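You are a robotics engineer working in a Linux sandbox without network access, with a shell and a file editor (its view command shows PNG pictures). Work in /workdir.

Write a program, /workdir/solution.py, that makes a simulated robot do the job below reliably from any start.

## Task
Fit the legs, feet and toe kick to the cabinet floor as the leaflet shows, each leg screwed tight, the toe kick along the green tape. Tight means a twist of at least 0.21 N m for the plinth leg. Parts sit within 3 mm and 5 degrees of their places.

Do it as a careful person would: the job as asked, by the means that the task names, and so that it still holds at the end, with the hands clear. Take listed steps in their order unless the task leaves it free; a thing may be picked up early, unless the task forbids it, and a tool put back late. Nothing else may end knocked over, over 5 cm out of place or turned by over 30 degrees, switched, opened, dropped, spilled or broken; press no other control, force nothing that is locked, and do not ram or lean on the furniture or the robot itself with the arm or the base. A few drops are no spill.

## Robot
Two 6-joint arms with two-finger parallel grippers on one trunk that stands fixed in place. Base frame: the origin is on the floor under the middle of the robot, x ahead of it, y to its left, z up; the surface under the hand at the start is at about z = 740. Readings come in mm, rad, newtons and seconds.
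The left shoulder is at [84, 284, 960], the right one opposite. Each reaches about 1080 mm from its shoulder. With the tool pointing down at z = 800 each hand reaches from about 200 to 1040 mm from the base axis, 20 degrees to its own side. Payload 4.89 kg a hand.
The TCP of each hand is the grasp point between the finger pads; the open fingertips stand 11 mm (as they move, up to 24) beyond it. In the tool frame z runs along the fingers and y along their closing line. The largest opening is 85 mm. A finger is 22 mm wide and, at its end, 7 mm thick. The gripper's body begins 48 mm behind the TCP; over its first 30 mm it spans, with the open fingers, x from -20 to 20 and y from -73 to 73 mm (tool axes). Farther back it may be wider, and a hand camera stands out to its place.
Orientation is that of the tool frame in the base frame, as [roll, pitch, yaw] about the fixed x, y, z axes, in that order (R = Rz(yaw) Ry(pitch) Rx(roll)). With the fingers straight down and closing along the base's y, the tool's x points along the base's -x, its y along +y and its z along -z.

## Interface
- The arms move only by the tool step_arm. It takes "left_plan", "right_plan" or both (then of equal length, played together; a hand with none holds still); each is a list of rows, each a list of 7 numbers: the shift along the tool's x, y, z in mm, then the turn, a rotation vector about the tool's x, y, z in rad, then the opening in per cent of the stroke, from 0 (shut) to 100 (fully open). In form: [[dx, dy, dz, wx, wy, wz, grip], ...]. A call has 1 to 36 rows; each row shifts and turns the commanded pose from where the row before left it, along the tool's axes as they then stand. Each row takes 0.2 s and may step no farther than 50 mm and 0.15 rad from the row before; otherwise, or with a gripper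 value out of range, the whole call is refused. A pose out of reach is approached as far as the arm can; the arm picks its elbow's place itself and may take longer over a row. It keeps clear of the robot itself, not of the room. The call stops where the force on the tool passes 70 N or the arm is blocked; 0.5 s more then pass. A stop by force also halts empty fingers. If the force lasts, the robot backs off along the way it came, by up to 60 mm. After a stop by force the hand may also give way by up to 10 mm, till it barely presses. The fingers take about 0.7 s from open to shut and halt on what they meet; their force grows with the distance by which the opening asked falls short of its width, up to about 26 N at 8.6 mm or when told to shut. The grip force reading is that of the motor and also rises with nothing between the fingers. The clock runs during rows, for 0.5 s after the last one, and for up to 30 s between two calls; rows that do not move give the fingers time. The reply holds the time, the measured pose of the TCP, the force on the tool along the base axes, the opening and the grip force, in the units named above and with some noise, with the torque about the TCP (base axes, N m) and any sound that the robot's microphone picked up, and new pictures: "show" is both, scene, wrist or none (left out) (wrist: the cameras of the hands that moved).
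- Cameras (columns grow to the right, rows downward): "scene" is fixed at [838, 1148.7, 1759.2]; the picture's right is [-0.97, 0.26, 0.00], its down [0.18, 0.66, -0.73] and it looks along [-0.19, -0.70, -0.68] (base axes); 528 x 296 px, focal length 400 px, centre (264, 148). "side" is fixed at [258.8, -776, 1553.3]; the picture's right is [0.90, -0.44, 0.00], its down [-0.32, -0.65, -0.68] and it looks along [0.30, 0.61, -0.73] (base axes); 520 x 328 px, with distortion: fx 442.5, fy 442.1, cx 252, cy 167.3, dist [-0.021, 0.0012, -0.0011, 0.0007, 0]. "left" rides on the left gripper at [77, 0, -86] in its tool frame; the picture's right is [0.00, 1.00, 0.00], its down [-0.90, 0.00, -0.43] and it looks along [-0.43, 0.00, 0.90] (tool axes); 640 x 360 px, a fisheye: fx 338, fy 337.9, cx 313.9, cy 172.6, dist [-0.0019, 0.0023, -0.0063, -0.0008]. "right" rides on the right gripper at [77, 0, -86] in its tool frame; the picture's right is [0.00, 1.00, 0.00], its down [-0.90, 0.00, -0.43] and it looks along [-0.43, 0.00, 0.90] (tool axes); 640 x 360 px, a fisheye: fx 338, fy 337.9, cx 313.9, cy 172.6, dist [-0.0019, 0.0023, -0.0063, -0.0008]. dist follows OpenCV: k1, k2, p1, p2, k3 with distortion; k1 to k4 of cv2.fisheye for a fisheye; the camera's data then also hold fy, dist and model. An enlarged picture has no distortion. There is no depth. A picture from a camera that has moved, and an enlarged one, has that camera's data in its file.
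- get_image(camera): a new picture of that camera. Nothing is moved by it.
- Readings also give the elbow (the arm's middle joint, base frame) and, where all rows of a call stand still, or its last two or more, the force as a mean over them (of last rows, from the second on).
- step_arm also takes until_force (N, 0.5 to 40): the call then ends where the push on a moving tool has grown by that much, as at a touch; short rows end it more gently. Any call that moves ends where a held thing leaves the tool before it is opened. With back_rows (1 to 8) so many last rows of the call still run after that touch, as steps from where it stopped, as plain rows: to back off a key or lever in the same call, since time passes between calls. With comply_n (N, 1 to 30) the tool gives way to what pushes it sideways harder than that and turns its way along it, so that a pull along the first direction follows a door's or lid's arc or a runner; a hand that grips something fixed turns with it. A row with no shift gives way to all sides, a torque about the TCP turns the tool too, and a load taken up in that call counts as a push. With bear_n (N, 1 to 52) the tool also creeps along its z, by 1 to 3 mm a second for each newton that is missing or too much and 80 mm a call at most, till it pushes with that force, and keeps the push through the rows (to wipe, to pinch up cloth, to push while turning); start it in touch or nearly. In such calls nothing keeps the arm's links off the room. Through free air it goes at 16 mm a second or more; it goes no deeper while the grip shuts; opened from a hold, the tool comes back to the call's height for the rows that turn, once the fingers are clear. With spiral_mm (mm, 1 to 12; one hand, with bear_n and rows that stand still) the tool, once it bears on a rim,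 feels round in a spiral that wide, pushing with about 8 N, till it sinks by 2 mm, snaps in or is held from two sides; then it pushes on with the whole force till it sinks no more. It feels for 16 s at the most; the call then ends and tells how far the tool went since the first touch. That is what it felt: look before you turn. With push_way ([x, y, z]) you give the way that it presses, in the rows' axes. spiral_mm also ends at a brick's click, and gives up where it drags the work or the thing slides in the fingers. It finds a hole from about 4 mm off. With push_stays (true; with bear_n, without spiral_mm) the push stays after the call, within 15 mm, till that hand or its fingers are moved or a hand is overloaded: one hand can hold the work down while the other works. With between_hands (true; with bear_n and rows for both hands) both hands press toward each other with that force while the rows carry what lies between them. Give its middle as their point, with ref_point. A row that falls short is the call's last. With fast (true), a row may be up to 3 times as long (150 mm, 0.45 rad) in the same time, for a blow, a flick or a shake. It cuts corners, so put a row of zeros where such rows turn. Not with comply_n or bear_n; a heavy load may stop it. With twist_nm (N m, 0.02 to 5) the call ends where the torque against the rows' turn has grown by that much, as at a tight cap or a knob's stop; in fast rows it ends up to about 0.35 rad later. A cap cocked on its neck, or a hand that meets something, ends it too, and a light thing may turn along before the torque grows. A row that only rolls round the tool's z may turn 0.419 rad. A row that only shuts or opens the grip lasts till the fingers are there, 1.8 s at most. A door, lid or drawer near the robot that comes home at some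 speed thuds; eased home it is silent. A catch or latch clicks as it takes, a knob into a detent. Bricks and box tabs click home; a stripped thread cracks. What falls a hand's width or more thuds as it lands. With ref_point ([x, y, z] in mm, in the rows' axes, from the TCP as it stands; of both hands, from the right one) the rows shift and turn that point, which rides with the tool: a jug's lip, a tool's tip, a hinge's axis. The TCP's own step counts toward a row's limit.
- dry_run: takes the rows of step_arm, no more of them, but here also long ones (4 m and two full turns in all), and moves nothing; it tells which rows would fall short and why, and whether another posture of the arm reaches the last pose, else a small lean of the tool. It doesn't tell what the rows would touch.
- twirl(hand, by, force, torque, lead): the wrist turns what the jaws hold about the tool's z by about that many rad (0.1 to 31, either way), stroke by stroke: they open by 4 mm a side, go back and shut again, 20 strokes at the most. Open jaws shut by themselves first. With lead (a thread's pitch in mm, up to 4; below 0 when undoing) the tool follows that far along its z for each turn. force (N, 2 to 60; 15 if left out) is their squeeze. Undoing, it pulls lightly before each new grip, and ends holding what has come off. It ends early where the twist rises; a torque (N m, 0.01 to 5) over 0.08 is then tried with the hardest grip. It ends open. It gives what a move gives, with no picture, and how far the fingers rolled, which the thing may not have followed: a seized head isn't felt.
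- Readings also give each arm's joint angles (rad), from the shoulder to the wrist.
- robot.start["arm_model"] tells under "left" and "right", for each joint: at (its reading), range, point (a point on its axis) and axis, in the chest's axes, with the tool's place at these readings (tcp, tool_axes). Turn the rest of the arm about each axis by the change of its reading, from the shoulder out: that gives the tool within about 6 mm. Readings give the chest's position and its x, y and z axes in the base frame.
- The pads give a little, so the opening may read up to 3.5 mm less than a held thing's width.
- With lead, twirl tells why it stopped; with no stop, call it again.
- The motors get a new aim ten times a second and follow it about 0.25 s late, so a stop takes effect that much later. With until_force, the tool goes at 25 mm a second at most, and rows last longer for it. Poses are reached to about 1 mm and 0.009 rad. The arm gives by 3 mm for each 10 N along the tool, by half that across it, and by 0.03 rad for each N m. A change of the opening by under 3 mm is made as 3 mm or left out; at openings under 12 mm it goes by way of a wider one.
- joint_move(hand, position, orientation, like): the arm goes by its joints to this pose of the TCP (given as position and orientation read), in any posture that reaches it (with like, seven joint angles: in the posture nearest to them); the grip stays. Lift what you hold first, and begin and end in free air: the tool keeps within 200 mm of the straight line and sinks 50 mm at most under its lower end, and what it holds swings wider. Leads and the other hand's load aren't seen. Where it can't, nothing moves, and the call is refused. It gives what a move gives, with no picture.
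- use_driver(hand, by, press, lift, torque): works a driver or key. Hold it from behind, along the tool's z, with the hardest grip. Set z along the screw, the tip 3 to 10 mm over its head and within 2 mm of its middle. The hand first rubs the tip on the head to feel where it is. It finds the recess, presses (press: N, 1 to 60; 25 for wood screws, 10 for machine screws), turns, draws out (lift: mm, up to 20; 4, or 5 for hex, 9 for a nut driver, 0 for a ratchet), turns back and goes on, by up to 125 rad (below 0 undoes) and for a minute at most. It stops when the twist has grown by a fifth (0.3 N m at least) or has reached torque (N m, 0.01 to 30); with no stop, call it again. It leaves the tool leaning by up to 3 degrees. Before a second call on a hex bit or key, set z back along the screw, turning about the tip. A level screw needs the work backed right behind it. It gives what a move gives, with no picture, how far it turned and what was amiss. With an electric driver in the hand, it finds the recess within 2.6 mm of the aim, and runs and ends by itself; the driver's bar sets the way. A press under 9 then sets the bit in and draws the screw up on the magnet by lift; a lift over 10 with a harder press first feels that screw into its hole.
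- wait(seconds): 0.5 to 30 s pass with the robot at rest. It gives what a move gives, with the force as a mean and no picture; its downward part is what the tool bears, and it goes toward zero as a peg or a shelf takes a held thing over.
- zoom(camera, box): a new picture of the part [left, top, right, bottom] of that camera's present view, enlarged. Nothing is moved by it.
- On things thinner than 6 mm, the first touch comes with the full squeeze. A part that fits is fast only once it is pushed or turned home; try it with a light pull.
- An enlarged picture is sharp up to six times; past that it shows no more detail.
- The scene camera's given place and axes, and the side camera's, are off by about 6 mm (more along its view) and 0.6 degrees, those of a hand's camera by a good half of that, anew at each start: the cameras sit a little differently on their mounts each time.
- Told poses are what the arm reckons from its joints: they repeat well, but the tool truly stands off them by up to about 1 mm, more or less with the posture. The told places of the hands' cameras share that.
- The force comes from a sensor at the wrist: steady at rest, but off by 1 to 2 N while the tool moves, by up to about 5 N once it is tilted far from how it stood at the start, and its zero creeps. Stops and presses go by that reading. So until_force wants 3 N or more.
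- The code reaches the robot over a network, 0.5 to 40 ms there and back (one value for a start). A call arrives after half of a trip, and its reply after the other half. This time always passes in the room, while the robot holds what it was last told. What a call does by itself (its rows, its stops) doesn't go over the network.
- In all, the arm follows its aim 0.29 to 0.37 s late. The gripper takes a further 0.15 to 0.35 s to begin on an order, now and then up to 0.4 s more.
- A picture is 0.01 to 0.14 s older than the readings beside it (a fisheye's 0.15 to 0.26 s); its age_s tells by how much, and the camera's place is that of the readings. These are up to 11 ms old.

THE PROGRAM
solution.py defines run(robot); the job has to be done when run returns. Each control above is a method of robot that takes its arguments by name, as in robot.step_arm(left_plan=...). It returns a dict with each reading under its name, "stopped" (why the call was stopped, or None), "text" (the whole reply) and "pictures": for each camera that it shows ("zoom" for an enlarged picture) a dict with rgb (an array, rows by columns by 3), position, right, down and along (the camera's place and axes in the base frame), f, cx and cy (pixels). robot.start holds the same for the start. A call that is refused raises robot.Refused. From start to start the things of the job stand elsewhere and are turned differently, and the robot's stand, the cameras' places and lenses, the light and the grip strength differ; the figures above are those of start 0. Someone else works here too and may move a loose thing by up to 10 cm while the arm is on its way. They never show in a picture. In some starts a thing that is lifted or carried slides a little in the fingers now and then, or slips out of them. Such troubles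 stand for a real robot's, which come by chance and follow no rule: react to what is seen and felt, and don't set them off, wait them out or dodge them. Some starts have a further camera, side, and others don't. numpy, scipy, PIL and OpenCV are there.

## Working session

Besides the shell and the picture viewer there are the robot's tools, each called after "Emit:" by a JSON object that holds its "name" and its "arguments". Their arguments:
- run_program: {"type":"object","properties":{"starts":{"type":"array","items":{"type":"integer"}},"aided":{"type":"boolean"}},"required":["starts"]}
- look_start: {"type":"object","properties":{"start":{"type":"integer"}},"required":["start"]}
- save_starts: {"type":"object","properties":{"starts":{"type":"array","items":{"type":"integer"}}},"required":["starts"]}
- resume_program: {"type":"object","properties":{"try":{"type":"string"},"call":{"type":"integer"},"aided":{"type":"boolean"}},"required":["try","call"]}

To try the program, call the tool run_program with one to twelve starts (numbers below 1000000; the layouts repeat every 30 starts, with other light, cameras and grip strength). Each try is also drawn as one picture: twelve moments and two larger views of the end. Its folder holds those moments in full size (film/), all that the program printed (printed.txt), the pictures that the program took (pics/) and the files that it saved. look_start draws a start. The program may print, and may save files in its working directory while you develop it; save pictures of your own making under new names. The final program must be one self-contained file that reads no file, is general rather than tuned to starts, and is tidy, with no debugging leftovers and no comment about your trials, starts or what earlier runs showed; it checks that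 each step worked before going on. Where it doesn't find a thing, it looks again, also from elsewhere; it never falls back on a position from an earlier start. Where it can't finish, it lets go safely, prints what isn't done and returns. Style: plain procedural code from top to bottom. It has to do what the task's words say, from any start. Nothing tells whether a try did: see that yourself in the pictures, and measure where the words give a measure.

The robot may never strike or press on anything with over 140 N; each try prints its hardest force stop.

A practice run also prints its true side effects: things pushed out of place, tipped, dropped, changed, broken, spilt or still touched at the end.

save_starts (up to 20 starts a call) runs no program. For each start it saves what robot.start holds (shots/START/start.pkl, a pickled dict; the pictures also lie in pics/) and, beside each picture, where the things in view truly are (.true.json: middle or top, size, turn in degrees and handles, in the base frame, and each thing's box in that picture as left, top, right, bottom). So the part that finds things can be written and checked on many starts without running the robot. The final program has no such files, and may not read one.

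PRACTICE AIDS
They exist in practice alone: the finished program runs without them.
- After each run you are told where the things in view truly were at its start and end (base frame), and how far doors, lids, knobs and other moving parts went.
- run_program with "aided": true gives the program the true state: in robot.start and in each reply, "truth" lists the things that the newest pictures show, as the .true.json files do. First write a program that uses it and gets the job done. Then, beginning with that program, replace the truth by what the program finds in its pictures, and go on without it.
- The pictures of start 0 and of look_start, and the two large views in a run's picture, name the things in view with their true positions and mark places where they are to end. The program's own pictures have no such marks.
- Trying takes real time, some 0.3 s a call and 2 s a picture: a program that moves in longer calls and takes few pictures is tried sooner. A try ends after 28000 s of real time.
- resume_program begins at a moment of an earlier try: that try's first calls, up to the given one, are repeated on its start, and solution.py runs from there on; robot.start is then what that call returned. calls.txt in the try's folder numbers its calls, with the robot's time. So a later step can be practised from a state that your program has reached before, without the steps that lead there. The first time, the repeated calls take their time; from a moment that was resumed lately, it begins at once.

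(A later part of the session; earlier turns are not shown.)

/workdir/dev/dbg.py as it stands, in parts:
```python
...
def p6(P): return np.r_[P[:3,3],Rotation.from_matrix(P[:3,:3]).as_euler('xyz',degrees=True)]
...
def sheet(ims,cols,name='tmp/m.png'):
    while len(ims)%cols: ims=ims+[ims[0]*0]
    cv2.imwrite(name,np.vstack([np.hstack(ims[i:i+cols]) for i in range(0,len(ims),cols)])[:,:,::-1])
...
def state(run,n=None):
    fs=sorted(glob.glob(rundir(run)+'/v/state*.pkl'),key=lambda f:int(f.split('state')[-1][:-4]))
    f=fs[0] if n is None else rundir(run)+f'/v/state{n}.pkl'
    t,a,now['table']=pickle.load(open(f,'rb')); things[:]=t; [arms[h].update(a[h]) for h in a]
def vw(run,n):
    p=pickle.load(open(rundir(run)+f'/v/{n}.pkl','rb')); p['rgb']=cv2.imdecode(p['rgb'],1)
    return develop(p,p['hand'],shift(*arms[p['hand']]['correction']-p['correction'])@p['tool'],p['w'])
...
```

```bash
cd /workdir; cat dev/k_job.py; cat dev/spy.py; cat dev/dbg.py; cat lg.sh sum.sh t.sh
```

```text
# ---------------------------------------------------------------- the job

def seats(kind):
    floor, height = every('floor')[0]['pose'], FLOOR_TOP + PLACES[kind][0]
    spots = dict(hanger=STUDS[:2], board=[(116.1, 0)]).get(kind, STUDS)
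    return [floor @ shift(x, y, height) @ turn(z=90 * DEG * (kind == 'socket')) for x, y in spots]


def free_seats(kind):
    taken = [part.get('place') for part in every(kind)]
    return {number: seat for number, seat in enumerate(seats(kind)) if number not in taken}


def sits_in(part, seat, proud=0.0):
    """Whether the part is in this seat, or stands over it by no more than proud."""
    kind, off = part['kind'], inverse(seat) @ part['pose']
    x, y, z = middle(kind, off) - SHAPES[kind]['middle']
    yaw = 0 if kind in ('leg', 'foot') else wrap(bearing(off[:, 0]) / DEG, 180 if kind == 'socket' else 360)
    return norm([x, y, z - np.clip(z, 0, proud)]) < 2.3 and math.hypot(tilt(off), yaw) < 3.5


def set_aside(robot, part):
    plan = plan_aside(part)
    if plan is None:
        raise Trouble(f'there is no room to take hold of the {part["kind"]}')
    move_part(robot, part, plan)


def clear_seats(robot, kind):
    """Sets aside the parts that would be hit or shut in by those of this kind."""
    fitted = [dict(kind=kind, pose=seat) for seat in free_seats(kind).values()]
    for part in loose_parts():
        if part['kind'] != kind and gap(corners(part['kind'], part['pose']), 0, fitted) < 20:
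            locate(robot, part)
            set_aside(robot, part)


def fit_part(robot, part):
    """Looks at the part and takes the next step with it, till it is seen to be in place."""
    kind, free, tight = part['kind'], free_seats(part['kind']), False
    thread = THREAD * (kind == 'leg')
    for step in range(6):
        locate(robot, part)
        number = min(free, key=lambda number: norm(free[number][:3, 3] - part['pose'][:3, 3]))
        if sits_in(part, free[number]) and (tight or not thread):
            part.update(place=number, seat=free[number])
            return
        if thread and not tight and sits_in(part, free[number], thread):
            tight = screw_tight(robot, part, free[number])
        elif plan := plan_move(part, [shift(z=thread) @ seat for seat in free.values()], PLACES[kind][1] + 4):
            base = min(every(PLACES[kind][2]), key=lambda thing: norm(thing['pose'][:2, 3] - plan['end'][:2, 3]))
            move_part(robot, part, dict(plan, base=base))
        else:
            set_aside(robot, part)
    raise Trouble(f'the {kind} does not come to sit in its place')


def next_kind():
    return next((kind for kind in PLACES if free_seats(kind)), None)


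def fit_next(robot, kind):
    """Fits one part of this kind; if that fails, another one has its turn first."""
    clear_seats(robot, kind)
    parts = [part for part in loose_parts() if part['kind'] == kind]
    if not parts:
        search_table(robot)
        raise Trouble(f'a {kind} is missing')
    things[:] = all_but(parts[0]) + parts[:1]
    fit_part(robot, parts[0])


def check_fitted(robot):
    """Looks again at the fitted parts that nothing holds down; one that has left its place counts as loose."""
    for part in [thing for thing in things if 'place' in thing]:
        locks = [other for other in every(LOCKED_BY.get(part['kind'])) if 'place' in other]
        if gap(corners(part['kind'], part['pose']), 0, locks) > 10:
            if not (inspect(robot, part) and sits_in(part, part['seat'])):
                del part['place']


def assemble(robot):
    for attempt in range(24):
        try:
            if any(arms[hand]['load'] for hand in HANDS):
                empty_hands(robot)
                check_fitted(robot)
            while next_kind():
                fit_next(robot, next_kind())
            check_fitted(robot)
            if not next_kind():
                return
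        except (Trouble, robot.Refused) as trouble:
            print(f'Setback: {trouble}.')


def run(robot):
    note(robot.start)
    for hand in HANDS:
        learn_arm(hand)
    try:
        take_stock(robot)
        assemble(robot)
    except (Trouble, robot.Refused) as trouble:
        print(f'Giving up: {trouble}.')
    stand_back(robot)
    undone = {kind: KIT[kind][0] - sum('place' in part for part in every(kind)) for kind in PLACES}
    if any(undone.values()):
        print('Not fitted:', ', '.join(f'{count} x {kind}' for kind, count in undone.items() if count))
    else:
        print('All parts are fitted, and the legs are tight.')


# ---- development only
import pickle, time, traceback, os, warnings
warnings.filterwarnings('ignore', 'Gimbal')
np.set_printoptions(precision=1, suppress=True, linewidth=200)
LOG = open('log.txt', 'w')
NAMES = {'leg socket': 'socket', 'plinth leg': 'leg', 'glide foot': 'foot', 'toe kick hanger': 'hanger', 'toe kick board': 'board'}
COUNT = dict(call=0, view=0, depth=0)
def log(*a): print(' ' * COUNT['depth'], *a, file=LOG, flush=True)
def p6(P): return np.r_[P[:3, 3], Rotation.from_matrix(P[:3, :3]).as_euler('xyz', degrees=True)]
def rel(A, B): return np.r_[(inverse(A) @ B)[:3, 3], turn_between(A, B) / DEG]
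class Spy:
    def __init__(self, robot): self._r = robot
    def __getattr__(self, name):
        f = getattr(self._r, name)
        if name in ('start', 'Refused'): return f
        def call(**k):
            t0 = time.time(); r = f(**k); COUNT['call'] += 1; COUNT[name] = round(COUNT.get(name, 0) + time.time() - t0, 1)
            if 'truth' in r and name == 'zoom': now['truth'] = r['truth']
            if name == 'zoom': return r
            h = k.get('hand') or ('left' if 'left_plan' in k else 'right')
            extra = [l for l in r['text'].split('\n') if not l.startswith(('left_', 'right_', 'chest', 't:', 'left j', 'right j'))]
            opts = {a: b for a, b in k.items() if not a.endswith('_plan') and a != 'hand'}
            log(f"#{COUNT['call']} t={r['t']:.0f} ({time.time() - t0:.0f}) {name} {h[0]} n={len(k.get(h + '_plan', []))}", opts or '', np.array(r[h + '_position']), 'F', np.array(r[h + '_force']), 'w', r[h + '_gripper_width'], extra or '')
            return r
        return call
def truth_miss(kind, pose):
    c = [np.r_[np.array(t['centre']) - middle(kind, pose), t['tilt']] for t in now.get('truth') or [] if NAMES.get(t['name']) == kind]
    return min(c, key=lambda v: norm(v[:3])) if c else ''
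def spy(name, before=None, after=None):
    f = globals()[name]
    def g(*a, **k):
        if before: log(name, *before(*a, **k))
        COUNT['depth'] += 1; t0 = time.process_time()
        try: r = f(*a, **k)
        except Trouble as e: log('TROUBLE', name, e); raise
        finally: COUNT['depth'] -= 1
        if after: log('=' + name, *after(r, *a, **k), f'{time.process_time() - t0:.0f}s')
        return r
    globals()[name] = g
_develop = develop
os.makedirs('v', exist_ok=True)
def develop(picture, hand, tool, opening):
    v = _develop(picture, hand, tool, opening); v['n'] = COUNT['view']; COUNT['view'] += 1
    p = dict(picture, hand=hand, tool=tool, w=opening, correction=arms[hand]['correction']); p['rgb'] = cv2.imencode('.jpg', p['rgb'], [cv2.IMWRITE_JPEG_QUALITY, 97])[1]
    pickle.dump(p, open(f"v/{v['n']}.pkl", 'wb'))
    return v
FITS = open('fits.pkl', 'wb')
def after_fit(r, views, kind, starts, *a, **k):
    pickle.dump(dict(views=[v['n'] for v in views], kind=kind, starts=starts, pose=r[0], share=r[1], a=a, k=k), FITS); FITS.flush()
    return kind, [v['n'] for v in views], f'{r[1]:.2f}', p6(r[0]), 'moved', middle(kind, r[0]) - middle(kind, starts[0]), f'{norm(turn_between(starts[0], r[0])) / DEG:.1f}', 'true', truth_miss(kind, r[0])
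spy('best_fit', None, after_fit)
def checkpoint():
    pickle.dump((things, arms, now.get('table')), open(f"v/state{COUNT['call']}.pkl", 'wb'))
    return f"state{COUNT['call']}"
spy('fit_part', lambda robot, part: (part['kind'], p6(part['pose']), checkpoint()))
for _n in ('inspect', 'pick_up', 'put_down', 'screw_tight'):
    spy(_n, lambda robot, part, *a, **k: (part['kind'],), (lambda r, *a, **k: (r,)) if _n == 'inspect' else None)
spy('see_load', lambda *a: ())
spy('check_fitted', lambda *a: (checkpoint(),))
spy('empty_hands', lambda *a: (checkpoint(),))
spy('search_table', lambda robot, *a: a)
spy('still_there', None, lambda r, views, part: (r, part['kind'], [v['n'] for v in views][:3], np.round(colour(best_views(views, part['kind'], part['pose']), part['kind'], part['pose']), 2).tolist(), round(fit(best_views(views, part['kind'], part['pose']), part['kind'], part['pose'], (1,) * 6, (2, 1.2), others=all_but(part))[1], 2)))
spy('plan_move', None, lambda r, part, *a, **k: (None,) if r is None else (r['hand'], f"{r['cost']:.1f}", r['opening'], r['release'], 'lean', round(tilt(part['pose'] @ r['grip'] @ DOWN)), round(tilt(r['end'] @ r['grip'] @ DOWN)), 'end', p6(r['end'])))
spy('calibrate', None, lambda r, hand, *a: (hand, p6(r[0]), f'{r[1]:.2f}'))
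spy('take_stock', None, lambda r, *a: ({k: missing(k) for k in KIT if missing(k)},))
_run = run
def run(robot):
    global take_stock
    t0 = time.time()
    if RESUME:
        def take_stock(robot):
            t, a, now['table'] = pickle.loads(RESUME); things[:] = t; [arms[h].update(a[h]) for h in a]
        robot.start.setdefault('arm_model', ARM_MODEL)
        robot.start['pictures'] = {h: robot.get_image(camera=h)['pictures'][h] for h in HANDS}
    try: _run(Spy(robot))
    except Exception: traceback.print_exc(); log(traceback.format_exc())
    checkpoint()
    print('real', round(time.time() - t0), 'cpu', round(time.process_time()), 'MB', __import__('resource').getrusage(0).ru_maxrss // 1024)
RESUME = None
DROPS = {}
_follow = follow
RNG = np.random.default_rng()
def follow(robot, hand, poses, **options):
    load = arms[hand]['load']
    if load and not options and len(poses) > 11 and not load.get('dropped') and RNG.random() < DROPS.get(load['kind'], 0) and COUNT.get('drop' + load['kind'], 0) < DROPS['most']:
        k = int(RNG.integers(0, len(poses) - 8)); load['dropped'] = True
        COUNT['drop' + load['kind']] = COUNT.get('drop' + load['kind'], 0) + 1
        rows, before = [], tool_pose(hand)
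        for i, pose in enumerate(poses[:min(k + 4, 36)]):
            rows.append([round(float(v), 5) for v in [*(inverse(before) @ pose)[:3, 3], *turn_between(before, pose), (now[hand + '_gripper_width'] + 5) / 0.85 * (i >= min(k, 32))]]); before = pose
        log('DROP', load['kind'], k, len(poses), p6(poses[k]))
        note(robot.step_arm(**{hand + '_plan': rows})); set_fingers(robot, hand, 0)
        return dict(stopped='test drop of ' + load['kind'])
    return _follow(robot, hand, poses, **options)
import pickle,glob,sys,time
np.set_printoptions(precision=2,suppress=True,linewidth=170)
def p6(P): return np.r_[P[:3,3],Rotation.from_matrix(P[:3,:3]).as_euler('xyz',degrees=True)]
def overlay(view,items,crop=True,size=500):
    im=(view['image']**2*190).clip(0,255).astype(np.uint8)
    allp=[outline(view,k,P)[1] for k,P in items]; px=np.vstack(allp)
    lo,hi=(px.min(0)-15,px.max(0)+15) if crop and len(px) else (np.zeros(2),np.array([640.,640]))
    c=(lo+hi)/2; s=size/max(hi-lo)
    M=np.array([[s,0,size/2-s*c[0]],[0,s,size/2-s*c[1]]])
    im=cv2.warpAffine(im,M,(size,size),flags=cv2.INTER_CUBIC)
    for q in px@M[:,:2].T+M[:,2]: cv2.circle(im,tuple((q*8).round().astype(int)),6,(255,0,0),-1,cv2.LINE_AA,3)
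    return im
def sheet(ims,cols,name='tmp/m.png'):
    while len(ims)%cols: ims=ims+[ims[0]*0]
    cv2.imwrite(name,np.vstack([np.hstack(ims[i:i+cols]) for i in range(0,len(ims),cols)])[:,:,::-1])
def campose(p):
    C=np.eye(4); C[:3]=np.array([p['right'],p['down'],p['along'],p['position']]).T; return C
note(pickle.load(open('/workdir/shots/0/start.pkl','rb')))
for h in HANDS: learn_arm(h)
def load(f):
    p=pickle.load(open(f,'rb')) if isinstance(f,str) else f
    T=campose(p)@inverse(CAMERA); T[:3,3]=p['tool'][:3,3]
    return develop(p,p['hand'],T,p.get('w',85))
SURVEYS=sorted(glob.glob('/workdir/runs/01[123]_start*/survey.pkl'),key=lambda f:int(f.split('start')[1].split('/')[0])%30)
CAL=pickle.load(open('/workdir/tmp/cal.pkl','rb'))
sys.path.insert(0,'/workdir/tmp')
from tr import allt
NAMES={'leg socket':'socket','plinth leg':'leg','glide foot':'foot','toe kick hanger':'hanger','toe kick board':'board','cabinet leg leaflet':'leaflet'}
def scene(k):
    RAW,A,T=pickle.load(open(SURVEYS[k],'rb'))
    for h in HANDS: arms[h].update(A[h]); arms[h].update(CAL[k][h])
    V=[develop(p,p['hand'],shift(*arms[p['hand']]['correction'])@p['tool'],p['w']) for i,p in enumerate(RAW) if i not in (21,27)]
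    things[:]=[dict(kind='floor',pose=CAL[k]['floor'])]
    F=CAL[k]['floor']
    T=[(NAMES[t['name']],np.array(t['centre'],float),t) for t in allt[k]]
    T+=[('leg_rack',carry(F,(145,324,6)),{}),('foot_rack',carry(F,(113.5,-307,12)),{}),('stand',carry(F,(50.5,-439,10)),{})]
    return V,T
def miss_of(T,kind,pose): return min([norm(middle(kind,pose)[:2]-c[:2]) for k,c,_ in T if k==kind],default=-1)
import warnings; warnings.filterwarnings('ignore')
def rundir(n): return glob.glob(f'/workdir/runs/{n}*')[0]
def state(run,n=None):
    fs=sorted(glob.glob(rundir(run)+'/v/state*.pkl'),key=lambda f:int(f.split('state')[-1][:-4]))
    f=fs[0] if n is None else rundir(run)+f'/v/state{n}.pkl'
    t,a,now['table']=pickle.load(open(f,'rb')); things[:]=t; [arms[h].update(a[h]) for h in a]
def vw(run,n):
    p=pickle.load(open(rundir(run)+f'/v/{n}.pkl','rb')); p['rgb']=cv2.imdecode(p['rgb'],1)
    return develop(p,p['hand'],shift(*arms[p['hand']]['correction']-p['correction'])@p['tool'],p['w'])
def fits(run):
    f=open(rundir(run)+'/fits.pkl','rb'); out=[]
    while True:
        try: out.append(pickle.load(f))
        except EOFError: return out
def rel(A, B): return np.r_[(inverse(A) @ B)[:3, 3], turn_between(A, B) / DEG]
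#!/bin/bash
# lg.sh RUN : compact log without free moves
grep -v -P "step_arm [lr] n=\d+  \[[^']*$" /workdir/runs/$1*/log.txt | sed -E 's/ +/ /g; s/\[ /[/g; s/ \]/]/g; s/step_arm //; s/=best_fit/fit/; s/the force on the tool changed by as much as was asked/FORCE/; s/; the commanded pose is now the measured one//; s/ [0-9]s$//' | cut -c1-${2:-200}
#!/bin/bash
# sum.sh RUNGLOB : put_downs, spirals and setbacks
for r in /workdir/runs/$1*; do echo -n "$(basename $r): "; awk '/put_down /&&!/TROUBLE/{printf " %s", substr($2,1,1)} /spiral_mm/{printf "*"} /search_table/&&!/TROUBLE/{printf " SEARCH"} /wait/{printf "~"} /Setback: test drop/{printf "D";next} /Setback: a .* was not where/{printf "?";next} /Setback.*left the tool/{printf "S";next} /Setback/{sub(/ *Setback: /,"");printf " [%s]", substr($0,1,70)} /Traceback/{printf " CRASH"}' $r/log.txt; echo; done
#!/bin/bash
# runs the python on stdin after the library
cd /workdir; f=$(mktemp tmp/t_XXXX.py); cat dev/[a-z]_*.py dev/dbg.py - > $f; python3 $f "$@"; rm $f
```

```bash
cd /workdir; ./sum.sh 022; ./lg.sh 022_start139 230 | grep -n -E "put_down hanger|TROUBLE|Setback|DROP" | head -80
```

```text
022_start138:  s sD sD s?? s s l lD l lD? SEARCH? l SEARCH [a leg is missing.] SEARCH [a leg is missing.] SEARCH [a leg is missing.] SEARCH [a leg is missing.] SEARCH [a leg is missing.] SEARCH [a leg is missing.] SEARCH [a leg is missing.] SEARCH [a leg is missing.] SEARCH [a leg is missing.] SEARCH [a leg is missing.] SEARCH [a leg is missing.] SEARCH [a leg is missing.] SEARCH [a leg is missing.] SEARCH [a leg is missing.] SEARCH [a leg is missing.] SEARCH [a leg is missing.]
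022_start139:  fD sD s sD s?? s s s lD l l l lD??S l? l fD hDS? [the fingers have missed the hanger.] hD h SEARCH? h [the left arm falls short of its aim.] h~ SEARCH? h*** [the hanger does not go down.] h*** [the hanger does not go down.] h*** [the hanger does not go down.]S
022_start140:  sD sD s s?? [there is no room to take hold of the socket.] s [there is no room to take hold of the socket.] [there is no room to take hold of the socket.] [there is no room to take hold of the socket.] [there is no room to take hold of the socket.] [there is no room to take hold of the socket.] [there is no room to take hold of the socket.] [there is no room to take hold of the socket.] [there is no room to take hold of the socket.] [there is no room to take hold of the socket.] [there is no room to take hold of the socket.] [there is no room to take hold of the socket.] [there is no room to take hold of the socket.] [there is no room to take hold of the socket.] [there is no room to take hold of the socket.] [there is no room to take hold of the socket.] [there is no room to take hold of the socket.] [there is no room to take hold of the socket.] [there is no room to take hold of the socket.] [there is no room to take hold of the socket.]
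022_start141:  sD sD s s?? [the socket has been moved.] s s? s lD lD l l l?? l l hD hD?? h~ h h b f f f f
022_start142:  sD s s s? s lD l lD l?? l l h hD hD SEARCH? h~ SEARCH? [there is no room to take hold of the hanger.] SEARCH? h SEARCH [a hanger is missing.] SEARCH [a hanger is missing.] SEARCH [a hanger is missing.] SEARCH [a hanger is missing.] SEARCH [a hanger is missing.] SEARCH [a hanger is missing.] SEARCH [a hanger is missing.] SEARCH [a hanger is missing.] SEARCH [a hanger is missing.] SEARCH [a hanger is missing.] SEARCH [a hanger is missing.] SEARCH [a hanger is missing.]
022_start143:  sD sD s s?? s s lD l lD l?? l l hD h? hD? h* h? f b f f fD f? fD? f [the right arm falls short of its aim.] f~? f
022_start144:  s s sD sD? SEARCH? s SEARCH [a socket is missing.] SEARCH [a socket is missing.] SEARCH [a socket is missing.] SEARCH [a socket is missing.] SEARCH [a socket is missing.] SEARCH [a socket is missing.] [the fingers have missed the socket.] [the socket has been moved.] [the socket has been moved.] [the socket has been moved.] SEARCH? SEARCH [a socket is missing.] SEARCH [a socket is missing.] [the socket has been moved.] [the socket has been moved.] SEARCH? SEARCH [a socket is missing.] SEARCH [a socket is missing.] SEARCH [a socket is missing.] SEARCH [a socket is missing.]
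022_start145:  fD s sD sD s?? s s l l l lD SEARCH? l hD hD?? h [the fingers have missed the hanger.]? hS h~ [the right arm falls short of its aim.] [the right arm falls short of its aim.] [the right arm falls short of its aim.] [the right arm falls short of its aim.] [the right arm falls short of its aim.] [the right arm falls short of its aim.] [the right arm falls short of its aim.] [the right arm falls short of its aim.] [the right arm falls short of its aim.] [the right arm falls short of its aim.]
75: DROP foot 12 28 [568.5 87.5 866.3 179.9 0. 106.3]
76: TROUBLE put_down test drop of foot
77: Setback: test drop of foot.
90: DROP socket 8 28 [462.3 184.2 856.7 -179.9 0. -149.2]
92: TROUBLE put_down test drop of socket
93: TROUBLE fit_part test drop of socket
94: Setback: test drop of socket.
126: DROP socket 5 21 [605.4 90.6 857.1 -180. 0.2 34.5]
127: TROUBLE put_down test drop of socket
128: TROUBLE fit_part test drop of socket
129: Setback: test drop of socket.
165: TROUBLE fit_part a socket was not where it had been
166: Setback: a socket was not where it had been.
185: TROUBLE fit_part a socket was not where it had been
186: Setback: a socket was not where it had been.
249: DROP leg 10 27 [662.8 138.5 912.2 -167.9 -7.4 133.7]
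251: TROUBLE put_down test drop of leg
252: TROUBLE fit_part test drop of leg
253: Setback: test drop of leg.
351: DROP leg 2 39 [519.5 338.7 914.8 180. -45.4 -30.1]
353: TROUBLE put_down test drop of leg
354: TROUBLE fit_part test drop of leg
355: Setback: test drop of leg.
372: TROUBLE fit_part a leg was not where it had been
373: Setback: a leg was not where it had been.
380: TROUBLE fit_part a leg was not where it had been
381: Setback: a leg was not where it had been.
392: TROUBLE pick_up stopped in row 6 (left hand): the held thing left the tool
393: TROUBLE fit_part stopped in row 6 (left hand): the held thing left the tool
394: Setback: stopped in row 6 (left hand): the held thing left the tool.
438: TROUBLE fit_part a leg was not where it had been
439: Setback: a leg was not where it had been.
476: DROP foot 15 28 [592.7 182.1 930.5 -179.9 -0. 111.9]
478: TROUBLE put_down test drop of foot
479: Setback: test drop of foot.
491: put_down hanger
492: DROP hanger 15 25 [701.1 -71.6 934.2 -179.9 -0. -149.5]
494: TROUBLE put_down test drop of hanger
495: TROUBLE fit_part test drop of hanger
496: Setback: test drop of hanger.
509: TROUBLE pick_up stopped in row 6 (right hand): the held thing left the tool
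510: TROUBLE fit_part stopped in row 6 (right hand): the held thing left the tool
511: Setback: stopped in row 6 (right hand): the held thing left the tool.
524: TROUBLE fit_part a hanger was not where it had been
525: Setback: a hanger was not where it had been.
535: TROUBLE pick_up the fingers have missed the hanger
536: TROUBLE fit_part the fingers have missed the hanger
537: Setback: the fingers have missed the hanger.
550: put_down hanger
551: DROP hanger 30 40 [426.2 192.4 921.6 179.7 -0.7 130.4]
553: TROUBLE put_down test drop of hanger
554: TROUBLE fit_part test drop of hanger
555: Setback: test drop of hanger.
567: put_down hanger
621: TROUBLE fit_part a hanger was not where it had been
622: Setback: a hanger was not where it had been.
634: put_down hanger
639: TROUBLE put_down the left arm falls short of its aim
640: TROUBLE fit_part the left arm falls short of its aim
641: Setback: the left arm falls short of its aim.
656: put_down hanger
714: TROUBLE fit_part a hanger was not where it had been
715: Setback: a hanger was not where it had been.
725: put_down hanger
744: TROUBLE put_down the hanger does not go down
745: TROUBLE fit_part the hanger does not go down
746: Setback: the hanger does not go down.
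759: put_down hanger
778: TROUBLE put_down the hanger does not go down
779: TROUBLE fit_part the hanger does not go down
780: Setback: the hanger does not go down.
793: put_down hanger
812: TROUBLE put_down the hanger does not go down
813: TROUBLE fit_part the hanger does not go down
814: Setback: the hanger does not go down.
817: TROUBLE empty_hands stopped in row 11 (left hand): the held thing left the tool
818: Setback: stopped in row 11 (left hand): the held thing left the tool.
```

```bash
cd /workdir; ./lg.sh 022_start139 230 | sed -n '656,672p;714,830p'
```

```text
 put_down hanger
 see_load
 fit hanger [228] 0.82 [388.8 224.7 810.2 9.1 69.6 9.5] moved [0.5 0. -0.2] 3.6 true [-0.1 0.7 0.4 70.]
 fit hanger [228] 0.88 [388.3 224.6 809.9 9.7 68.6 9.8] moved [-0.3 -0.1 -0.1] 1.1 true [0.2 0.8 0.5 70.]
 #767 t=2288 (3) l n=9 {'until_force': 5} [377.6 221.4 791.8] F [1.8 1.1 1.7] w 41.4 
 #769 t=2291 (2) wait r n=0 {'seconds': 1} [338.9 -671.3 1077.6] F [-0.1 -0.4 -0.7] w 85.1 
 inspect hanger
 fit hanger [229, 230] 0.38 [353.6 226.4 738.8 -1.3 -2. -4.] moved [-7. 0.8 -0.8] 4.7 true [-4.3 5.2 0.8 0.]
 fit hanger [229, 230] 0.29 [353.2 226.7 754.7 178.6 -3. -3.6] moved [0.3 -0. 0.1] 1.0 true [-4.6 5.2 0.7 0.]
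 =inspect False
 fit hanger [232, 231, 233] 0.90 [349.2 230.6 740. 0. -0. 0.6] moved [-1. 0.8 -0.] 0.6 true [-0.2 0.2 0. 0.]
 fit hanger [232, 231, 233] 0.52 [349.2 230.6 756. 0. -0. -0.7] moved [-1.1 0.4 -0.] 1.9 true [-0.2 0.6 -16. 0.]
 fit hanger [232, 233, 231] 0.40 [349.3 230.6 756. -0. -0. -177.4] moved [-0.4 0.1 -0.] 1.8 true [21.7 0.9 -16. 0.]
 inspect hanger
 fit hanger [234, 235] 0.59 [344. 228. 749. -0.8 2.7 2.] moved [-4.8 -1.9 -7.5] 3.9 true [4.7 2.5 -8.5 0.]
 fit hanger [234, 235] 0.50 [344.3 228.1 748.2 -0.4 3.1 2.2] moved [0.3 0.1 -0.9] 0.6 true [4.3 2.4 -7.6 0.]
 =inspect True
 TROUBLE fit_part a hanger was not where it had been
 Setback: a hanger was not where it had been.
 fit_part hanger [349.2 230.6 740. 0. -0. 0.6] state852
 inspect hanger
 fit hanger [268, 269] 0.98 [348.9 230.5 740. 0.5 -0.2 0.6] moved [-0.3 -0.2 0.] 0.5 true [0.1 0.4 -0. 0.]
 fit hanger [268, 269] 0.98 [348.9 230.6 740. 0.5 -0.2 0.5] moved [0. 0. -0.] 0.1 true [0.1 0.4 0. 0.]
 =inspect True
 =plan_move left 4.5 60.6 60.6 lean 0 0 end [652.2 44.8 785. -0. 0. -0.]
 pick_up hanger
 =still_there True hanger [270] [0.55, 1.55] 0.98
 #860 t=2519 (2) l n=11 {'until_force': 6} [349.3 230.9 771.5] F [0.4 0.9 0.4] w 60.3 
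 put_down hanger
 see_load
 fit hanger [271] 0.93 [652.5 44.4 873.7 0. -0.3 0.5] moved [-0. -0.3 0.4] 0.3 true [0.5 0.5 -0.7 0.]
 fit hanger [271] 0.92 [652.8 44.4 873.3 -0. -0.3 0.2] moved [0.3 -0. -0.4] 0.3 true [0.2 0.6 -0.3 0.]
 fit leg [271] 0.72 [652.1 44.5 763. 0. 0. -0.] moved [0.4 -0.2 0.] 0.0 true [-0.1 0.5 -0. 0.]
 #870 t=2540 (6) l n=28 {'until_force': 5} [651.4 44.7 831.8] F [0.7 1.7 1.4] w 42.5 ["stopped in row 24 (left hand): FORCE; the commanded pose now lies on the row's line, as far along as the tool got"]
 #871 t=2557 (52) l n=6 {'bear_n': 6, 'spiral_mm': 4, 'push_way': [0.001999998666666933, -0.001592649731182057, 0.9999967317307429]} [651.6 43.1 831.1] F [-1.9 9.9 6.6] w 41.4 ['the left tool went since the first touch: [0.0, -1.7
 see_load
 fit hanger [272] 0.89 [651.8 40.9 870.8 1.2 0.5 -3.5] moved [0.3 -0.8 0.8] 3.9 true [0.1 -0.1 -0.7 0.]
 fit hanger [272] 0.88 [651.7 40.9 870.9 1.2 0.7 -3.6] moved [-0.1 -0. 0.1] 0.2 true [0.2 -0. -0.8 0.]
 fit leg [272] 0.71 [652. 44.5 763. 0. 0. -0.] moved [0.4 -0.2 0.] 0.0 true [-0. 0.5 0. 0.]
 #875 t=2568 (7) l n=28 {'until_force': 5} [651.3 44.4 831.5] F [0.2 1.4 1.] w 41.4 ["stopped in row 23 (left hand): FORCE; the commanded pose now lies on the row's line, as far along as the tool got"]
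 #876 t=2585 (48) l n=6 {'bear_n': 6, 'spiral_mm': 4, 'push_way': [-0.003999989333341865, 0.010592370761142444, 0.9999358988290153]} [651. 45.8 830.8] F [-4. -8.8 5.8] w 41.4 ['the left tool went since the first touch: [-0.3, 1.4,
 see_load
 fit hanger [273] 0.90 [654. 50.3 870.1 0.3 -0.4 -0.4] moved [0. -0. -0.1] 0.4 true [0. 0.8 -0.2 0.]
 fit hanger [273] 0.92 [653.7 50.2 870.6 0.1 0.6 -0.3] moved [-0.2 -0.1 0.3] 1.1 true [0.2 0.9 -0.5 0.]
 fit leg [273] 0.68 [652.1 44.3 763. 0. 0. -0.] moved [0.4 -0.4 0.1] 0.0 true [-0.1 0.7 -0. 0.]
 #882 t=2598 (8) l n=28 {'until_force': 5} [651.8 44.5 831.5] F [0.5 1.5 1.4] w 41.4 ["stopped in row 23 (left hand): FORCE; the commanded pose now lies on the row's line, as far along as the tool got"]
 #883 t=2615 (46) l n=6 {'bear_n': 6, 'spiral_mm': 4, 'push_way': [0.01899885685396731, 0.008590996944058484, 0.9997825954725102]} [649.7 43.5 830.3] F [1.6 3.5 6.] w 41.4 ['the left tool went since the first touch: [-2.1, -1.0, -
 TROUBLE put_down the hanger does not go down
 TROUBLE fit_part the hanger does not go down
 Setback: the hanger does not go down.
 empty_hands state884
 #887 t=2629 (7) l n=25 {'until_force': 5} [348.9 231.4 770.1] F [-0.2 0.9 3.3] w 41.4 
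 check_fitted state889
 fit_part hanger [348.9 230.5 740. 0. 0. 0.5] state889
 inspect hanger
 fit hanger [274, 275] 0.98 [349.8 231.4 739.9 0.5 -0.3 -0.4] moved [0.9 0.7 -0.1] 1.1 true [0.2 0.7 0.1 0.]
 fit hanger [274, 275] 0.98 [349.8 231.5 739.9 0.5 -0.3 -0.4] moved [0. 0. 0.] 0.0 true [0.2 0.7 0. 0.]
 =inspect True
 =plan_move left 4.8 60.6 60.6 lean 30 30 end [652.2 44.8 785. -0. 0. -0.]
 pick_up hanger
 =still_there True hanger [276] [0.76, 1.38] 1.0
 #898 t=2659 (2) l n=12 {'until_force': 6} [343.9 225.7 767.9] F [1.5 -0.3 -0.2] w 60.3 
 put_down hanger
 see_load
 fit hanger [277] 0.99 [652.6 46.8 874.1 -0.1 -0.2 -0.4] moved [-0.4 1.2 0.4] 0.5 true [0.4 -0.7 -0.2 0.]
 fit hanger [277] 0.99 [652.6 46.7 874.1 -0.3 -0.1 -0.4] moved [-0. 0. -0.] 0.1 true [0.4 -0.7 -0.2 0.]
 fit leg [277] 0.95 [651.6 45. 762.9 -0. -0. -0.] moved [-0.1 0.3 -0.1] 0.0 true [0.4 -0. 0.1 0.]
 #905 t=2677 (7) l n=28 {'until_force': 5} [644.6 38.8 830.3] F [0.5 0.2 0.9] w 42.2 ["stopped in row 24 (left hand): FORCE; the commanded pose now lies on the row's line, as far along as the tool got"]
 #906 t=2686 (26) l n=6 {'bear_n': 6, 'spiral_mm': 4, 'push_way': [-0.49514350688152886, -0.003121330975060399, 0.8688055967165528]} [646.1 38.7 830.2] F [0.5 -0.4 -0.9] w 42.2 ['the left tool went since the first touch: [1.6, 0.1
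 see_load
 fit hanger [278] 0.99 [652.5 45.4 872.2 -0.3 -0.3 -1.9] moved [0.5 -0. 0.3] 2.4 true [0.5 -0. -0.3 0.]
 fit hanger [278] 0.99 [652.6 45.3 872.2 -1. -0.4 -2.1] moved [-0. -0. -0.] 0.7 true [0.5 0. -0.3 0.]
 fit leg [278] 0.95 [651.6 45.1 762.9 -0. -0. -0.] moved [-0.1 0.4 -0.] 0.0 true [0.4 -0.1 0.1 0.]
 #910 t=2697 (7) l n=28 {'until_force': 5} [644.8 37.7 829.9] F [0.8 0.1 1.] w 41.4 ["stopped in row 23 (left hand): FORCE; the commanded pose now lies on the row's line, as far along as the tool got"]
 #911 t=2714 (45) l n=6 {'bear_n': 6, 'spiral_mm': 4, 'push_way': [-0.49514350688152897, 0.0013837146973744996, 0.868810101763727]} [644.7 39.5 829.8] F [1.7 -0.9 5.4] w 41.4 ['the left tool went since the first touch: [-0.2, 1.6,
 see_load
 fit hanger [279] 0.99 [651.5 47.8 870.8 -0.3 -0.2 -0.5] moved [-0. -0.1 0.1] 0.6 true [0.5 -0.8 -0.8 0.]
 fit hanger [279] 1.00 [651.4 47.7 870.8 -0.8 0.2 -0.6] moved [-0. -0. -0.] 0.6 true [0.5 -0.7 -0.7 0.]
 fit leg [279] 0.96 [651.6 45.1 762.9 -0. -0. -0.] moved [-0.1 0.4 -0.] 0.0 true [0.4 -0.1 0.1 0.]
 #915 t=2725 (7) l n=28 {'until_force': 5} [645.5 37.5 829.9] F [1.8 0.3 0.] w 41.4 ["stopped in row 24 (left hand): FORCE; the commanded pose now lies on the row's line, as far along as the tool got"]
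 #916 t=2742 (47) l n=6 {'bear_n': 6, 'spiral_mm': 4, 'push_way': [-0.4960120703686475, 0.001382925413898256, 0.8683145245623315]} [644.3 39.1 829.6] F [7.3 -3.5 4.4] w 41.4 ['the left tool went since the first touch: [-0.9, 1.9, 
 TROUBLE put_down the hanger does not go down
 TROUBLE fit_part the hanger does not go down
 Setback: the hanger does not go down.
 empty_hands state917
 #920 t=2756 (6) l n=25 {'until_force': 5} [344.1 224. 768.5] F [1.5 1.1 2.7] w 41.4 
 check_fitted state922
 fit_part hanger [349.8 231.4 740. 0. 0. -0.4] state922
 inspect hanger
 fit hanger [280, 281] 0.98 [350.8 230.3 739.8 0.5 -0.2 -0.8] moved [0.9 -1.3 -0.1] 0.6 true [0.3 -0.1 0.2 0.]
 fit hanger [280, 281] 0.98 [350.8 230.3 739.8 0.5 -0.3 -0.8] moved [0. 0. -0.] 0.1 true [0.3 -0.1 0.2 0.]
 =inspect True
 =plan_move left 4.8 60.6 60.6 lean 30 30 end [652.2 44.8 785. -0. 0. -0.]
 pick_up hanger
 =still_there True hanger [282] [0.72, 1.38] 0.99
 #931 t=2781 (2) l n=12 {'until_force': 6} [358.6 227.6 768.2] F [-0.4 1.3 -0.6] w 60.7 
 put_down hanger
 see_load
 fit hanger [283] 0.95 [652.4 46. 873.7 -0.1 0.2 0.1] moved [-0.2 -0.3 0.8] 0.0 true [0.5 0. -0.7 0.]
 fit hanger [283] 0.95 [652.5 45.9 873.5 -0.2 -0.1 0.2] moved [0. 0. -0.1] 0.3 true [0.5 0. -0.5 0.]
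 fit leg [283] 0.94 [651.9 44.4 762.9 0. 0. -0.] moved [0.2 -0.3 -0.] 0.0 true [0.1 0.6 0.1 0.]
 #938 t=2799 (7) l n=28 {'until_force': 5} [660.7 42.3 829.5] F [-0.8 1. 1.6] w 42.5 ["stopped in row 24 (left hand): FORCE; the commanded pose now lies on the row's line, as far along as the tool got"]
 #939 t=2808 (24) l n=6 {'bear_n': 6, 'spiral_mm': 4, 'push_way': [-0.4986147812860555, -0.0013805492690820154, 0.8668225850580811]} [660.3 41. 829.4] F [0.1 1.9 0.7] w 42.2 ['the left tool went since the first touch: [-0.2, -1.5,
 see_load
 fit hanger [284] 0.96 [652.2 43.5 873.2 0.4 -0.1 -1.8] moved [-0.4 -0.4 0.5] 2.6 true [-0.2 0.9 -0.2 0.]
 fit hanger [284] 0.96 [652.3 43.6 873.3 1. -0.6 -1.7] moved [0. 0.1 0.2] 0.8 true [-0.2 0.8 -0.4 0.]
 fit leg [284] 0.94 [652. 44.5 762.9 0. 0. -0.] moved [0.3 -0.2 -0.] 0.0 true [-0. 0.5 0.1 0.]
 #943 t=2819 (8) l n=28 {'until_force': 5} [660.1 42.5 829.7] F [-0.1 1.6 1.4] w 42.2 ["stopped in row 24 (left hand): FORCE; the commanded pose now lies on the row's line, as far along as the tool got"]
 #944 t=2829 (26) l n=6 {'bear_n': 6, 'spiral_mm': 4, 'push_way': [-0.49948135551864176, 0.0031123976192106023, 0.8663190454274454]} [661.1 41.3 829.1] F [-1.4 1.7 0.1] w 41.4 ['the left tool went since the first touch: [1.1, -1.1
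 see_load
 fit hanger [285] 0.95 [653.2 43.8 872.4 0.5 0.3 0.3] moved [-0. -0. 0.2] 0.3 true [-0.2 0.2 -0.3 0.]
 fit hanger [285] 0.95 [653.2 43.8 872.1 0.5 0.2 0.4] moved [0. -0. -0.2] 0.1 true [-0.2 0.2 -0.1 0.]
 fit leg [285] 0.93 [651.9 44.3 762.9 0. 0. -0.] moved [0.2 -0.4 -0.1] 0.0 true [0.1 0.7 0.1 0.]
 #948 t=2839 (7) l n=28 {'until_force': 5} [660.5 42.4 829.2] F [-0.5 1.7 1.3] w 41.4 ["stopped in row 23 (left hand): FORCE; the commanded pose now lies on the row's line, as far along as the tool got"]
 #949 t=2857 (46) l n=6 {'bear_n': 6, 'spiral_mm': 4, 'push_way': [-0.5003474302699139, 0.0005131340995164491, 0.8658245698267572]} [660.3 43.6 829.1] F [-4.1 -13. 3.9] w 41.4 ['the left tool went since the first touch: [-0.1, 1.2
 TROUBLE put_down the hanger does not go down
 TROUBLE fit_part the hanger does not go down
 Setback: the hanger does not go down.
 empty_hands state950
 #952 t=2864 (4) l n=17 [416.8 192.5 928.1] F [0.1 1.5 -0.2] w 9.6 ['heard: thud', 'stopped in row 11 (left hand): the held thing left the tool']
 TROUBLE empty_hands stopped in row 11 (left hand): the held thing left the tool
 Setback: stopped in row 11 (left hand): the held thing left the tool.
 empty_hands state952
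```

```bash
cd /workdir; export OMP_NUM_THREADS=1; ./t.sh <<'E'
state('022_start139',852)
for t in things: print(t['kind'],p6(t['pose']),t.get('place'))
ims=[]
for n in (271,277,283,229,230,228):
    v=vw('022_start139',n); ims.append(cv2.resize((v['image']**2*190).clip(0,255).astype(np.uint8),(480,480)))
sheet(ims,3)
E
./lg.sh 022_start139 230 | sed -n '556,640p'
```

```text
floor [589.46 -80.18 740.    -0.01   0.    -0.05] None
leaflet [ 831.08 -153.37  740.     -0.     -0.      0.6 ] None
wall [1072.33  -80.61  739.97   -0.01    0.     -0.03] None
leg_rack [732.68 242.24 740.     0.    -0.   179.95] None
foot_rack [ 702.57 -387.59  740.     -0.     -0.      0.  ] None
board [ 640.08 -520.38  743.77    0.      0.    -90.06] None
foot [ 489.93 -431.91  740.79   -0.28   -0.07   -0.  ] None
foot [ 517.31 -292.96  741.08    0.17   -0.27    0.  ] None
stand [ 639.91 -520.45  740.     -0.     -0.     -0.09] None
socket [651.53  43.8  758.15   0.     0.   -90.5 ] 1
socket [ 527.96 -204.78  758.15    0.      0.     89.22] 2
socket [527.76  45.18 758.06   0.     0.    89.78] 3
socket [ 652.1  -205.59  758.53    0.      0.     90.1 ] 0
leg [ 651.99 -205.07  763.45    0.      0.     -0.05] 0
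leg [ 527.66 -205.32  763.09    0.      0.     -0.05] 2
leg [651.67  44.7  762.97   0.     0.    -0.05] 1
leg [527.63  44.23 763.02   0.     0.    -0.04] 3
foot [ 509.67  268.43  772.84 -179.71   -0.59   -0.01] None
foot [611.94 177.99 746.81  -1.91  51.38 -11.72] None
hanger [349.22 230.64 740.     0.    -0.     0.6 ] None
 empty_hands state634
 check_fitted state637
 fit_part hanger [576.8 -626.7 740.1 0. 0. -9.4] state637
 inspect hanger
 fit hanger [183, 184] 0.78 [577. -626.8 740. 0.2 -0.2 -13.8] moved [-0. -0.9 -0.] 4.4 true [-2.6 -4.6 -0.1 0.]
 fit hanger [183, 184] 0.76 [576.9 -626.7 740.1 0.4 -0.2 -14.3] moved [-0. -0.1 0.1] 0.5 true [-2.6 -4.5 -0.2 0.]
 =inspect True
 =plan_move right 4.8 60.6 60.6 lean 30 30 end [652.2 44.8 785. -0. 0. -0.]
 pick_up hanger
 =still_there True hanger [185] [0.77, 1.38] 0.81
 #646 t=1982 (3) r n=12 {'until_force': 6} [584.1 -631.9 768.5] F [-2. 1. -2.1] w 60.3 
 put_down hanger
 see_load
 fit hanger [186] 0.69 [653.5 45.1 873.6 0.1 0. -5.8] moved [0.1 -1. 0.9] 5.7 true [-1.4 -4. -0.6 0.]
 fit hanger [186] 0.69 [653.4 45.2 873.5 0.3 0.8 -5.3] moved [-0. 0.1 -0.3] 0.9 true [-1.4 -4.1 -0.3 0.]
 fit leg [186] 0.92 [652.1 44.8 762.9 -0. 0. -0.] moved [0.5 0.1 -0.] 0.0 true [-0.1 0.2 0.1 0.]
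 #653 t=2002 (8) r n=28 {'until_force': 5} [660.8 42.4 813.5] F [-1.6 1. -0.2] w 42.5 
 inspect hanger
 fit hanger [187, 188] 0.74 [652.3 44.9 785.1 0.6 0.8 -2.4] moved [0.2 -0.4 -0.1] 2.5 true [-1.4 -4.3 0.1 0.]
 fit hanger [187, 188] 0.68 [652.3 44.9 785.1 0.7 0.8 -1.7] moved [-0. 0.1 -0.] 0.7 true [-1.4 -4.5 0.1 0.]
 =inspect False
 search_table
 =still_there True board [192, 193, 194] [0.93, 0.97] 0.89
 =still_there True foot [192, 193, 194] [0.65, 0.95] 0.85
 =still_there True foot [192, 193, 194] [0.65, 0.96] 0.87
 =still_there False foot [192, 193, 194] [0.93, 1.01] 0.06
 =still_there False foot [192, 193, 194] [0.97, 1.01] 0.04
 =still_there False hanger [192, 193, 194] [1.0, 1.0] 0.06
 fit hanger [192, 193] 0.58 [366.2 232.9 740. 0. -0. -70.6] moved [-0.1 0.1 -0.] 1.2 true [-1.9 -0.6 0. 180.]
 fit hanger [192, 193] 0.49 [363.6 234.1 756. -0. -0. -57.5] moved [-0.5 -0.2 -0.] 2.7 true [-1.5 -2.8 -16. 180.]
 fit hanger [192, 193] 0.41 [366.7 233.6 756. 0. -0. 26.7] moved [1.5 -1.4 0.] 7.9 true [-8.5 -16.6 -16. 180.]
 fit hanger [192, 193] 0.40 [366.6 235. 756. 0. -0. 141.9] moved [0.5 -0.8 0.] 3.6 true [10. -19.7 -16. 180.]
 inspect hanger
 fit hanger [210, 211] 0.46 [357.8 233.4 751.4 -2.4 0.6 -56.6] moved [-5.3 -0.4 -4.7] 2.7 true [3.8 -2.4 -11.3 180.]
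 fit hanger [210, 211] 0.33 [358.5 233.7 767.3 177.4 -0.1 -56.7] moved [-0. -0.1 0.] 0.7 true [3.8 -2.3 -11.3 180.]
 =inspect False
 inspect hanger
 fit hanger [212, 213] 0.39 [363.3 231.9 750.6 -3.4 -2.1 30.9] moved [-4.3 -0.8 -5.] 5.7 true [-4.2 -15.8 -11. 180.]
 fit hanger [212, 213] 0.31 [362.4 232.6 766.2 175.3 -3.3 30.8] moved [0.4 0.1 -0.2] 1.7 true [-4.6 -15.9 -10.8 180.]
 =inspect False
 inspect hanger
 fit hanger [214, 215] 0.38 [363.1 232.3 751.3 1.4 3.2 147.1] moved [-4.4 -3. -5.3] 6.2 true [14.4 -16.7 -10.7 180.]
 fit hanger [214, 215] 0.31 [362.6 233.1 766.9 -178.4 4.7 147.3] moved [0.2 -0.2 -0.7] 1.6 true [14.2 -16.5 -10. 180.]
 =inspect False
 fit foot [192, 197, 196, 193] 0.77 [509.7 268.4 772.8 -179.7 -0.6 -0.] moved [0. 1. -0.7] 0.7 true [-0. 0.5 0.9 180.]
 fit foot [197, 192, 196, 193] 0.81 [611.9 178. 746.8 -1.9 51.4 -11.7] moved [-0. -1.6 -0.4] 6.1 true [0. 0.1 -0.1 51.]
 fit foot [192, 193] 0.25 [363.7 255.9 764. 1.6 2.4 -0.3] moved [-0.4 0.4 -0.] 2.9 true [145.4 13.6 -23.7 180.]
 fit foot [206, 205, 201] 0.23 [649.4 -151.4 771.9 -0.6 54.7 -89.6] moved [-0.3 -0.2 -0.1] 3.3 true [-132.7 -127.8 -24.4 0.]
 fit foot [197, 206, 196, 198] 0.17 [648.4 108.4 771. -2.6 53. -84.9] moved [-2.2 0. -0.6] 8.2 true [-25.3 81. -23.9 51.]
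 fit foot [197, 196, 192] 0.32 [664.3 168.9 772.2 -1.4 53.2 167.5] moved [1. 1.4 0.5] 4.4 true [-26. 4.6 -25.1 51.]
 fit hanger [192, 193] 0.49 [363.6 234.1 756. -0. -0. -57.5] moved [-0.5 -0.2 -0.] 2.7 true [-1.5 -2.8 -16. 180.]
 fit hanger [192, 193] 0.41 [366.7 233.6 756. 0. -0. 26.7] moved [1.5 -1.4 0.] 7.9 true [-8.5 -16.6 -16. 180.]
 fit hanger [192, 193] 0.40 [366.6 235. 756. 0. -0. 141.9] moved [0.5 -0.8 0.] 3.6 true [10. -19.7 -16. 180.]
 inspect hanger
 fit hanger [216, 217] 0.45 [358.4 233.6 751.1 -1.8 0.4 -57.4] moved [-4.9 -0.4 -5.] 1.8 true [3.4 -2.4 -11. 180.]
 fit hanger [216, 217] 0.34 [359.3 233.8 766.6 178.5 0.2 -58.4] moved [0.3 -0.1 -0.5] 1.0 true [3.1 -2.3 -10.6 180.]
 =inspect False
 inspect hanger
 fit hanger [218, 219] 0.40 [363. 232.2 751. -3.9 -2.2 30.4] moved [-4.5 -0.5 -4.6] 5.7 true [-4. -16. -11.4 180.]
 fit hanger [218, 219] 0.32 [362.2 233. 766.3 175.3 -3. 30.] moved [0.4 0.1 -0.5] 1.2 true [-4.4 -16.1 -10.9 180.]
 =inspect False
 inspect hanger
 fit hanger [220, 221] 0.36 [362.9 232.5 751.2 1.1 3.2 147.7] moved [-4.6 -3. -5.4] 6.6 true [14.6 -16.8 -10.6 180.]
 fit hanger [220, 221] 0.31 [362.4 233.5 766.8 -178.4 4.2 148.7] moved [0.1 -0. -0.6] 1.5 true [14.6 -16.7 -10. 180.]
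 =inspect False
 TROUBLE fit_part a hanger was not where it had been
 Setback: a hanger was not where it had been.
 fit_part hanger [366.2 232.9 740. 0. -0. -70.6] state729
 inspect hanger
 fit hanger [222, 223] 0.84 [363.5 231.5 739.3 -0.2 -0.9 -65.3] moved [-1.8 -1. -0.6] 5.3 true [-0.1 0.4 0.6 180.]
 fit hanger [222, 223] 0.93 [363.3 231.6 756. -179.3 0.2 -65.2] moved [-0. 0.1 0.6] 1.4 true [-0. 0.3 -0. 180.]
 =inspect True
 =plan_move None
 =plan_move None
 =plan_move left 8.4 60.6 60.6 lean 45 68 end [390.2 219.4 780.7 0. 70. 30.]
 pick_up hanger
 =still_there True hanger [224] [0.34, 1.68] 0.96
 #737 t=2222 (3) l n=12 {'until_force': 6} [362.6 242.8 766.1] F [-0.4 2.8 1.9] w 60.3 
 put_down hanger
 #741 t=2232 (7) l n=26 [380.1 210.5 850.4] F [1. 0.4 -1.1] w 42.5 ["left hand out of reach, approached as far as the arm can: row 21 (row 21: the arm would meet the robot's body; short by 11.0 mm and 0.052 rad)"]
 #742 t=2233 (1) l n=5 [380.1 210.6 850.2] F [1.3 0.8 -0.9] w 42.5 ["left hand out of reach, approached as far as the arm can: row 1 (row 1: the arm would meet the robot's body; short by 32.0 mm and 0.087 rad)"]
 #743 t=2234 (1) l n=5 [380.1 210.6 850.3] F [1.5 0.3 -0.8] w 42.5 ["left hand out of reach, approached as far as the arm can: row 1 (row 1: the arm would meet the robot's body; short by 32.0 mm and 0.087 rad)"]
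 #744 t=2235 (1) l n=5 [380.1 210.6 850.2] F [1.6 0.5 -1.1] w 42.5 ["left hand out of reach, approached as far as the arm can: row 1 (row 1: the arm would meet the robot's body; short by 32.0 mm and 0.087 rad)"]
 TROUBLE put_down the left arm falls short of its aim
 TROUBLE fit_part the left arm falls short of its aim
```

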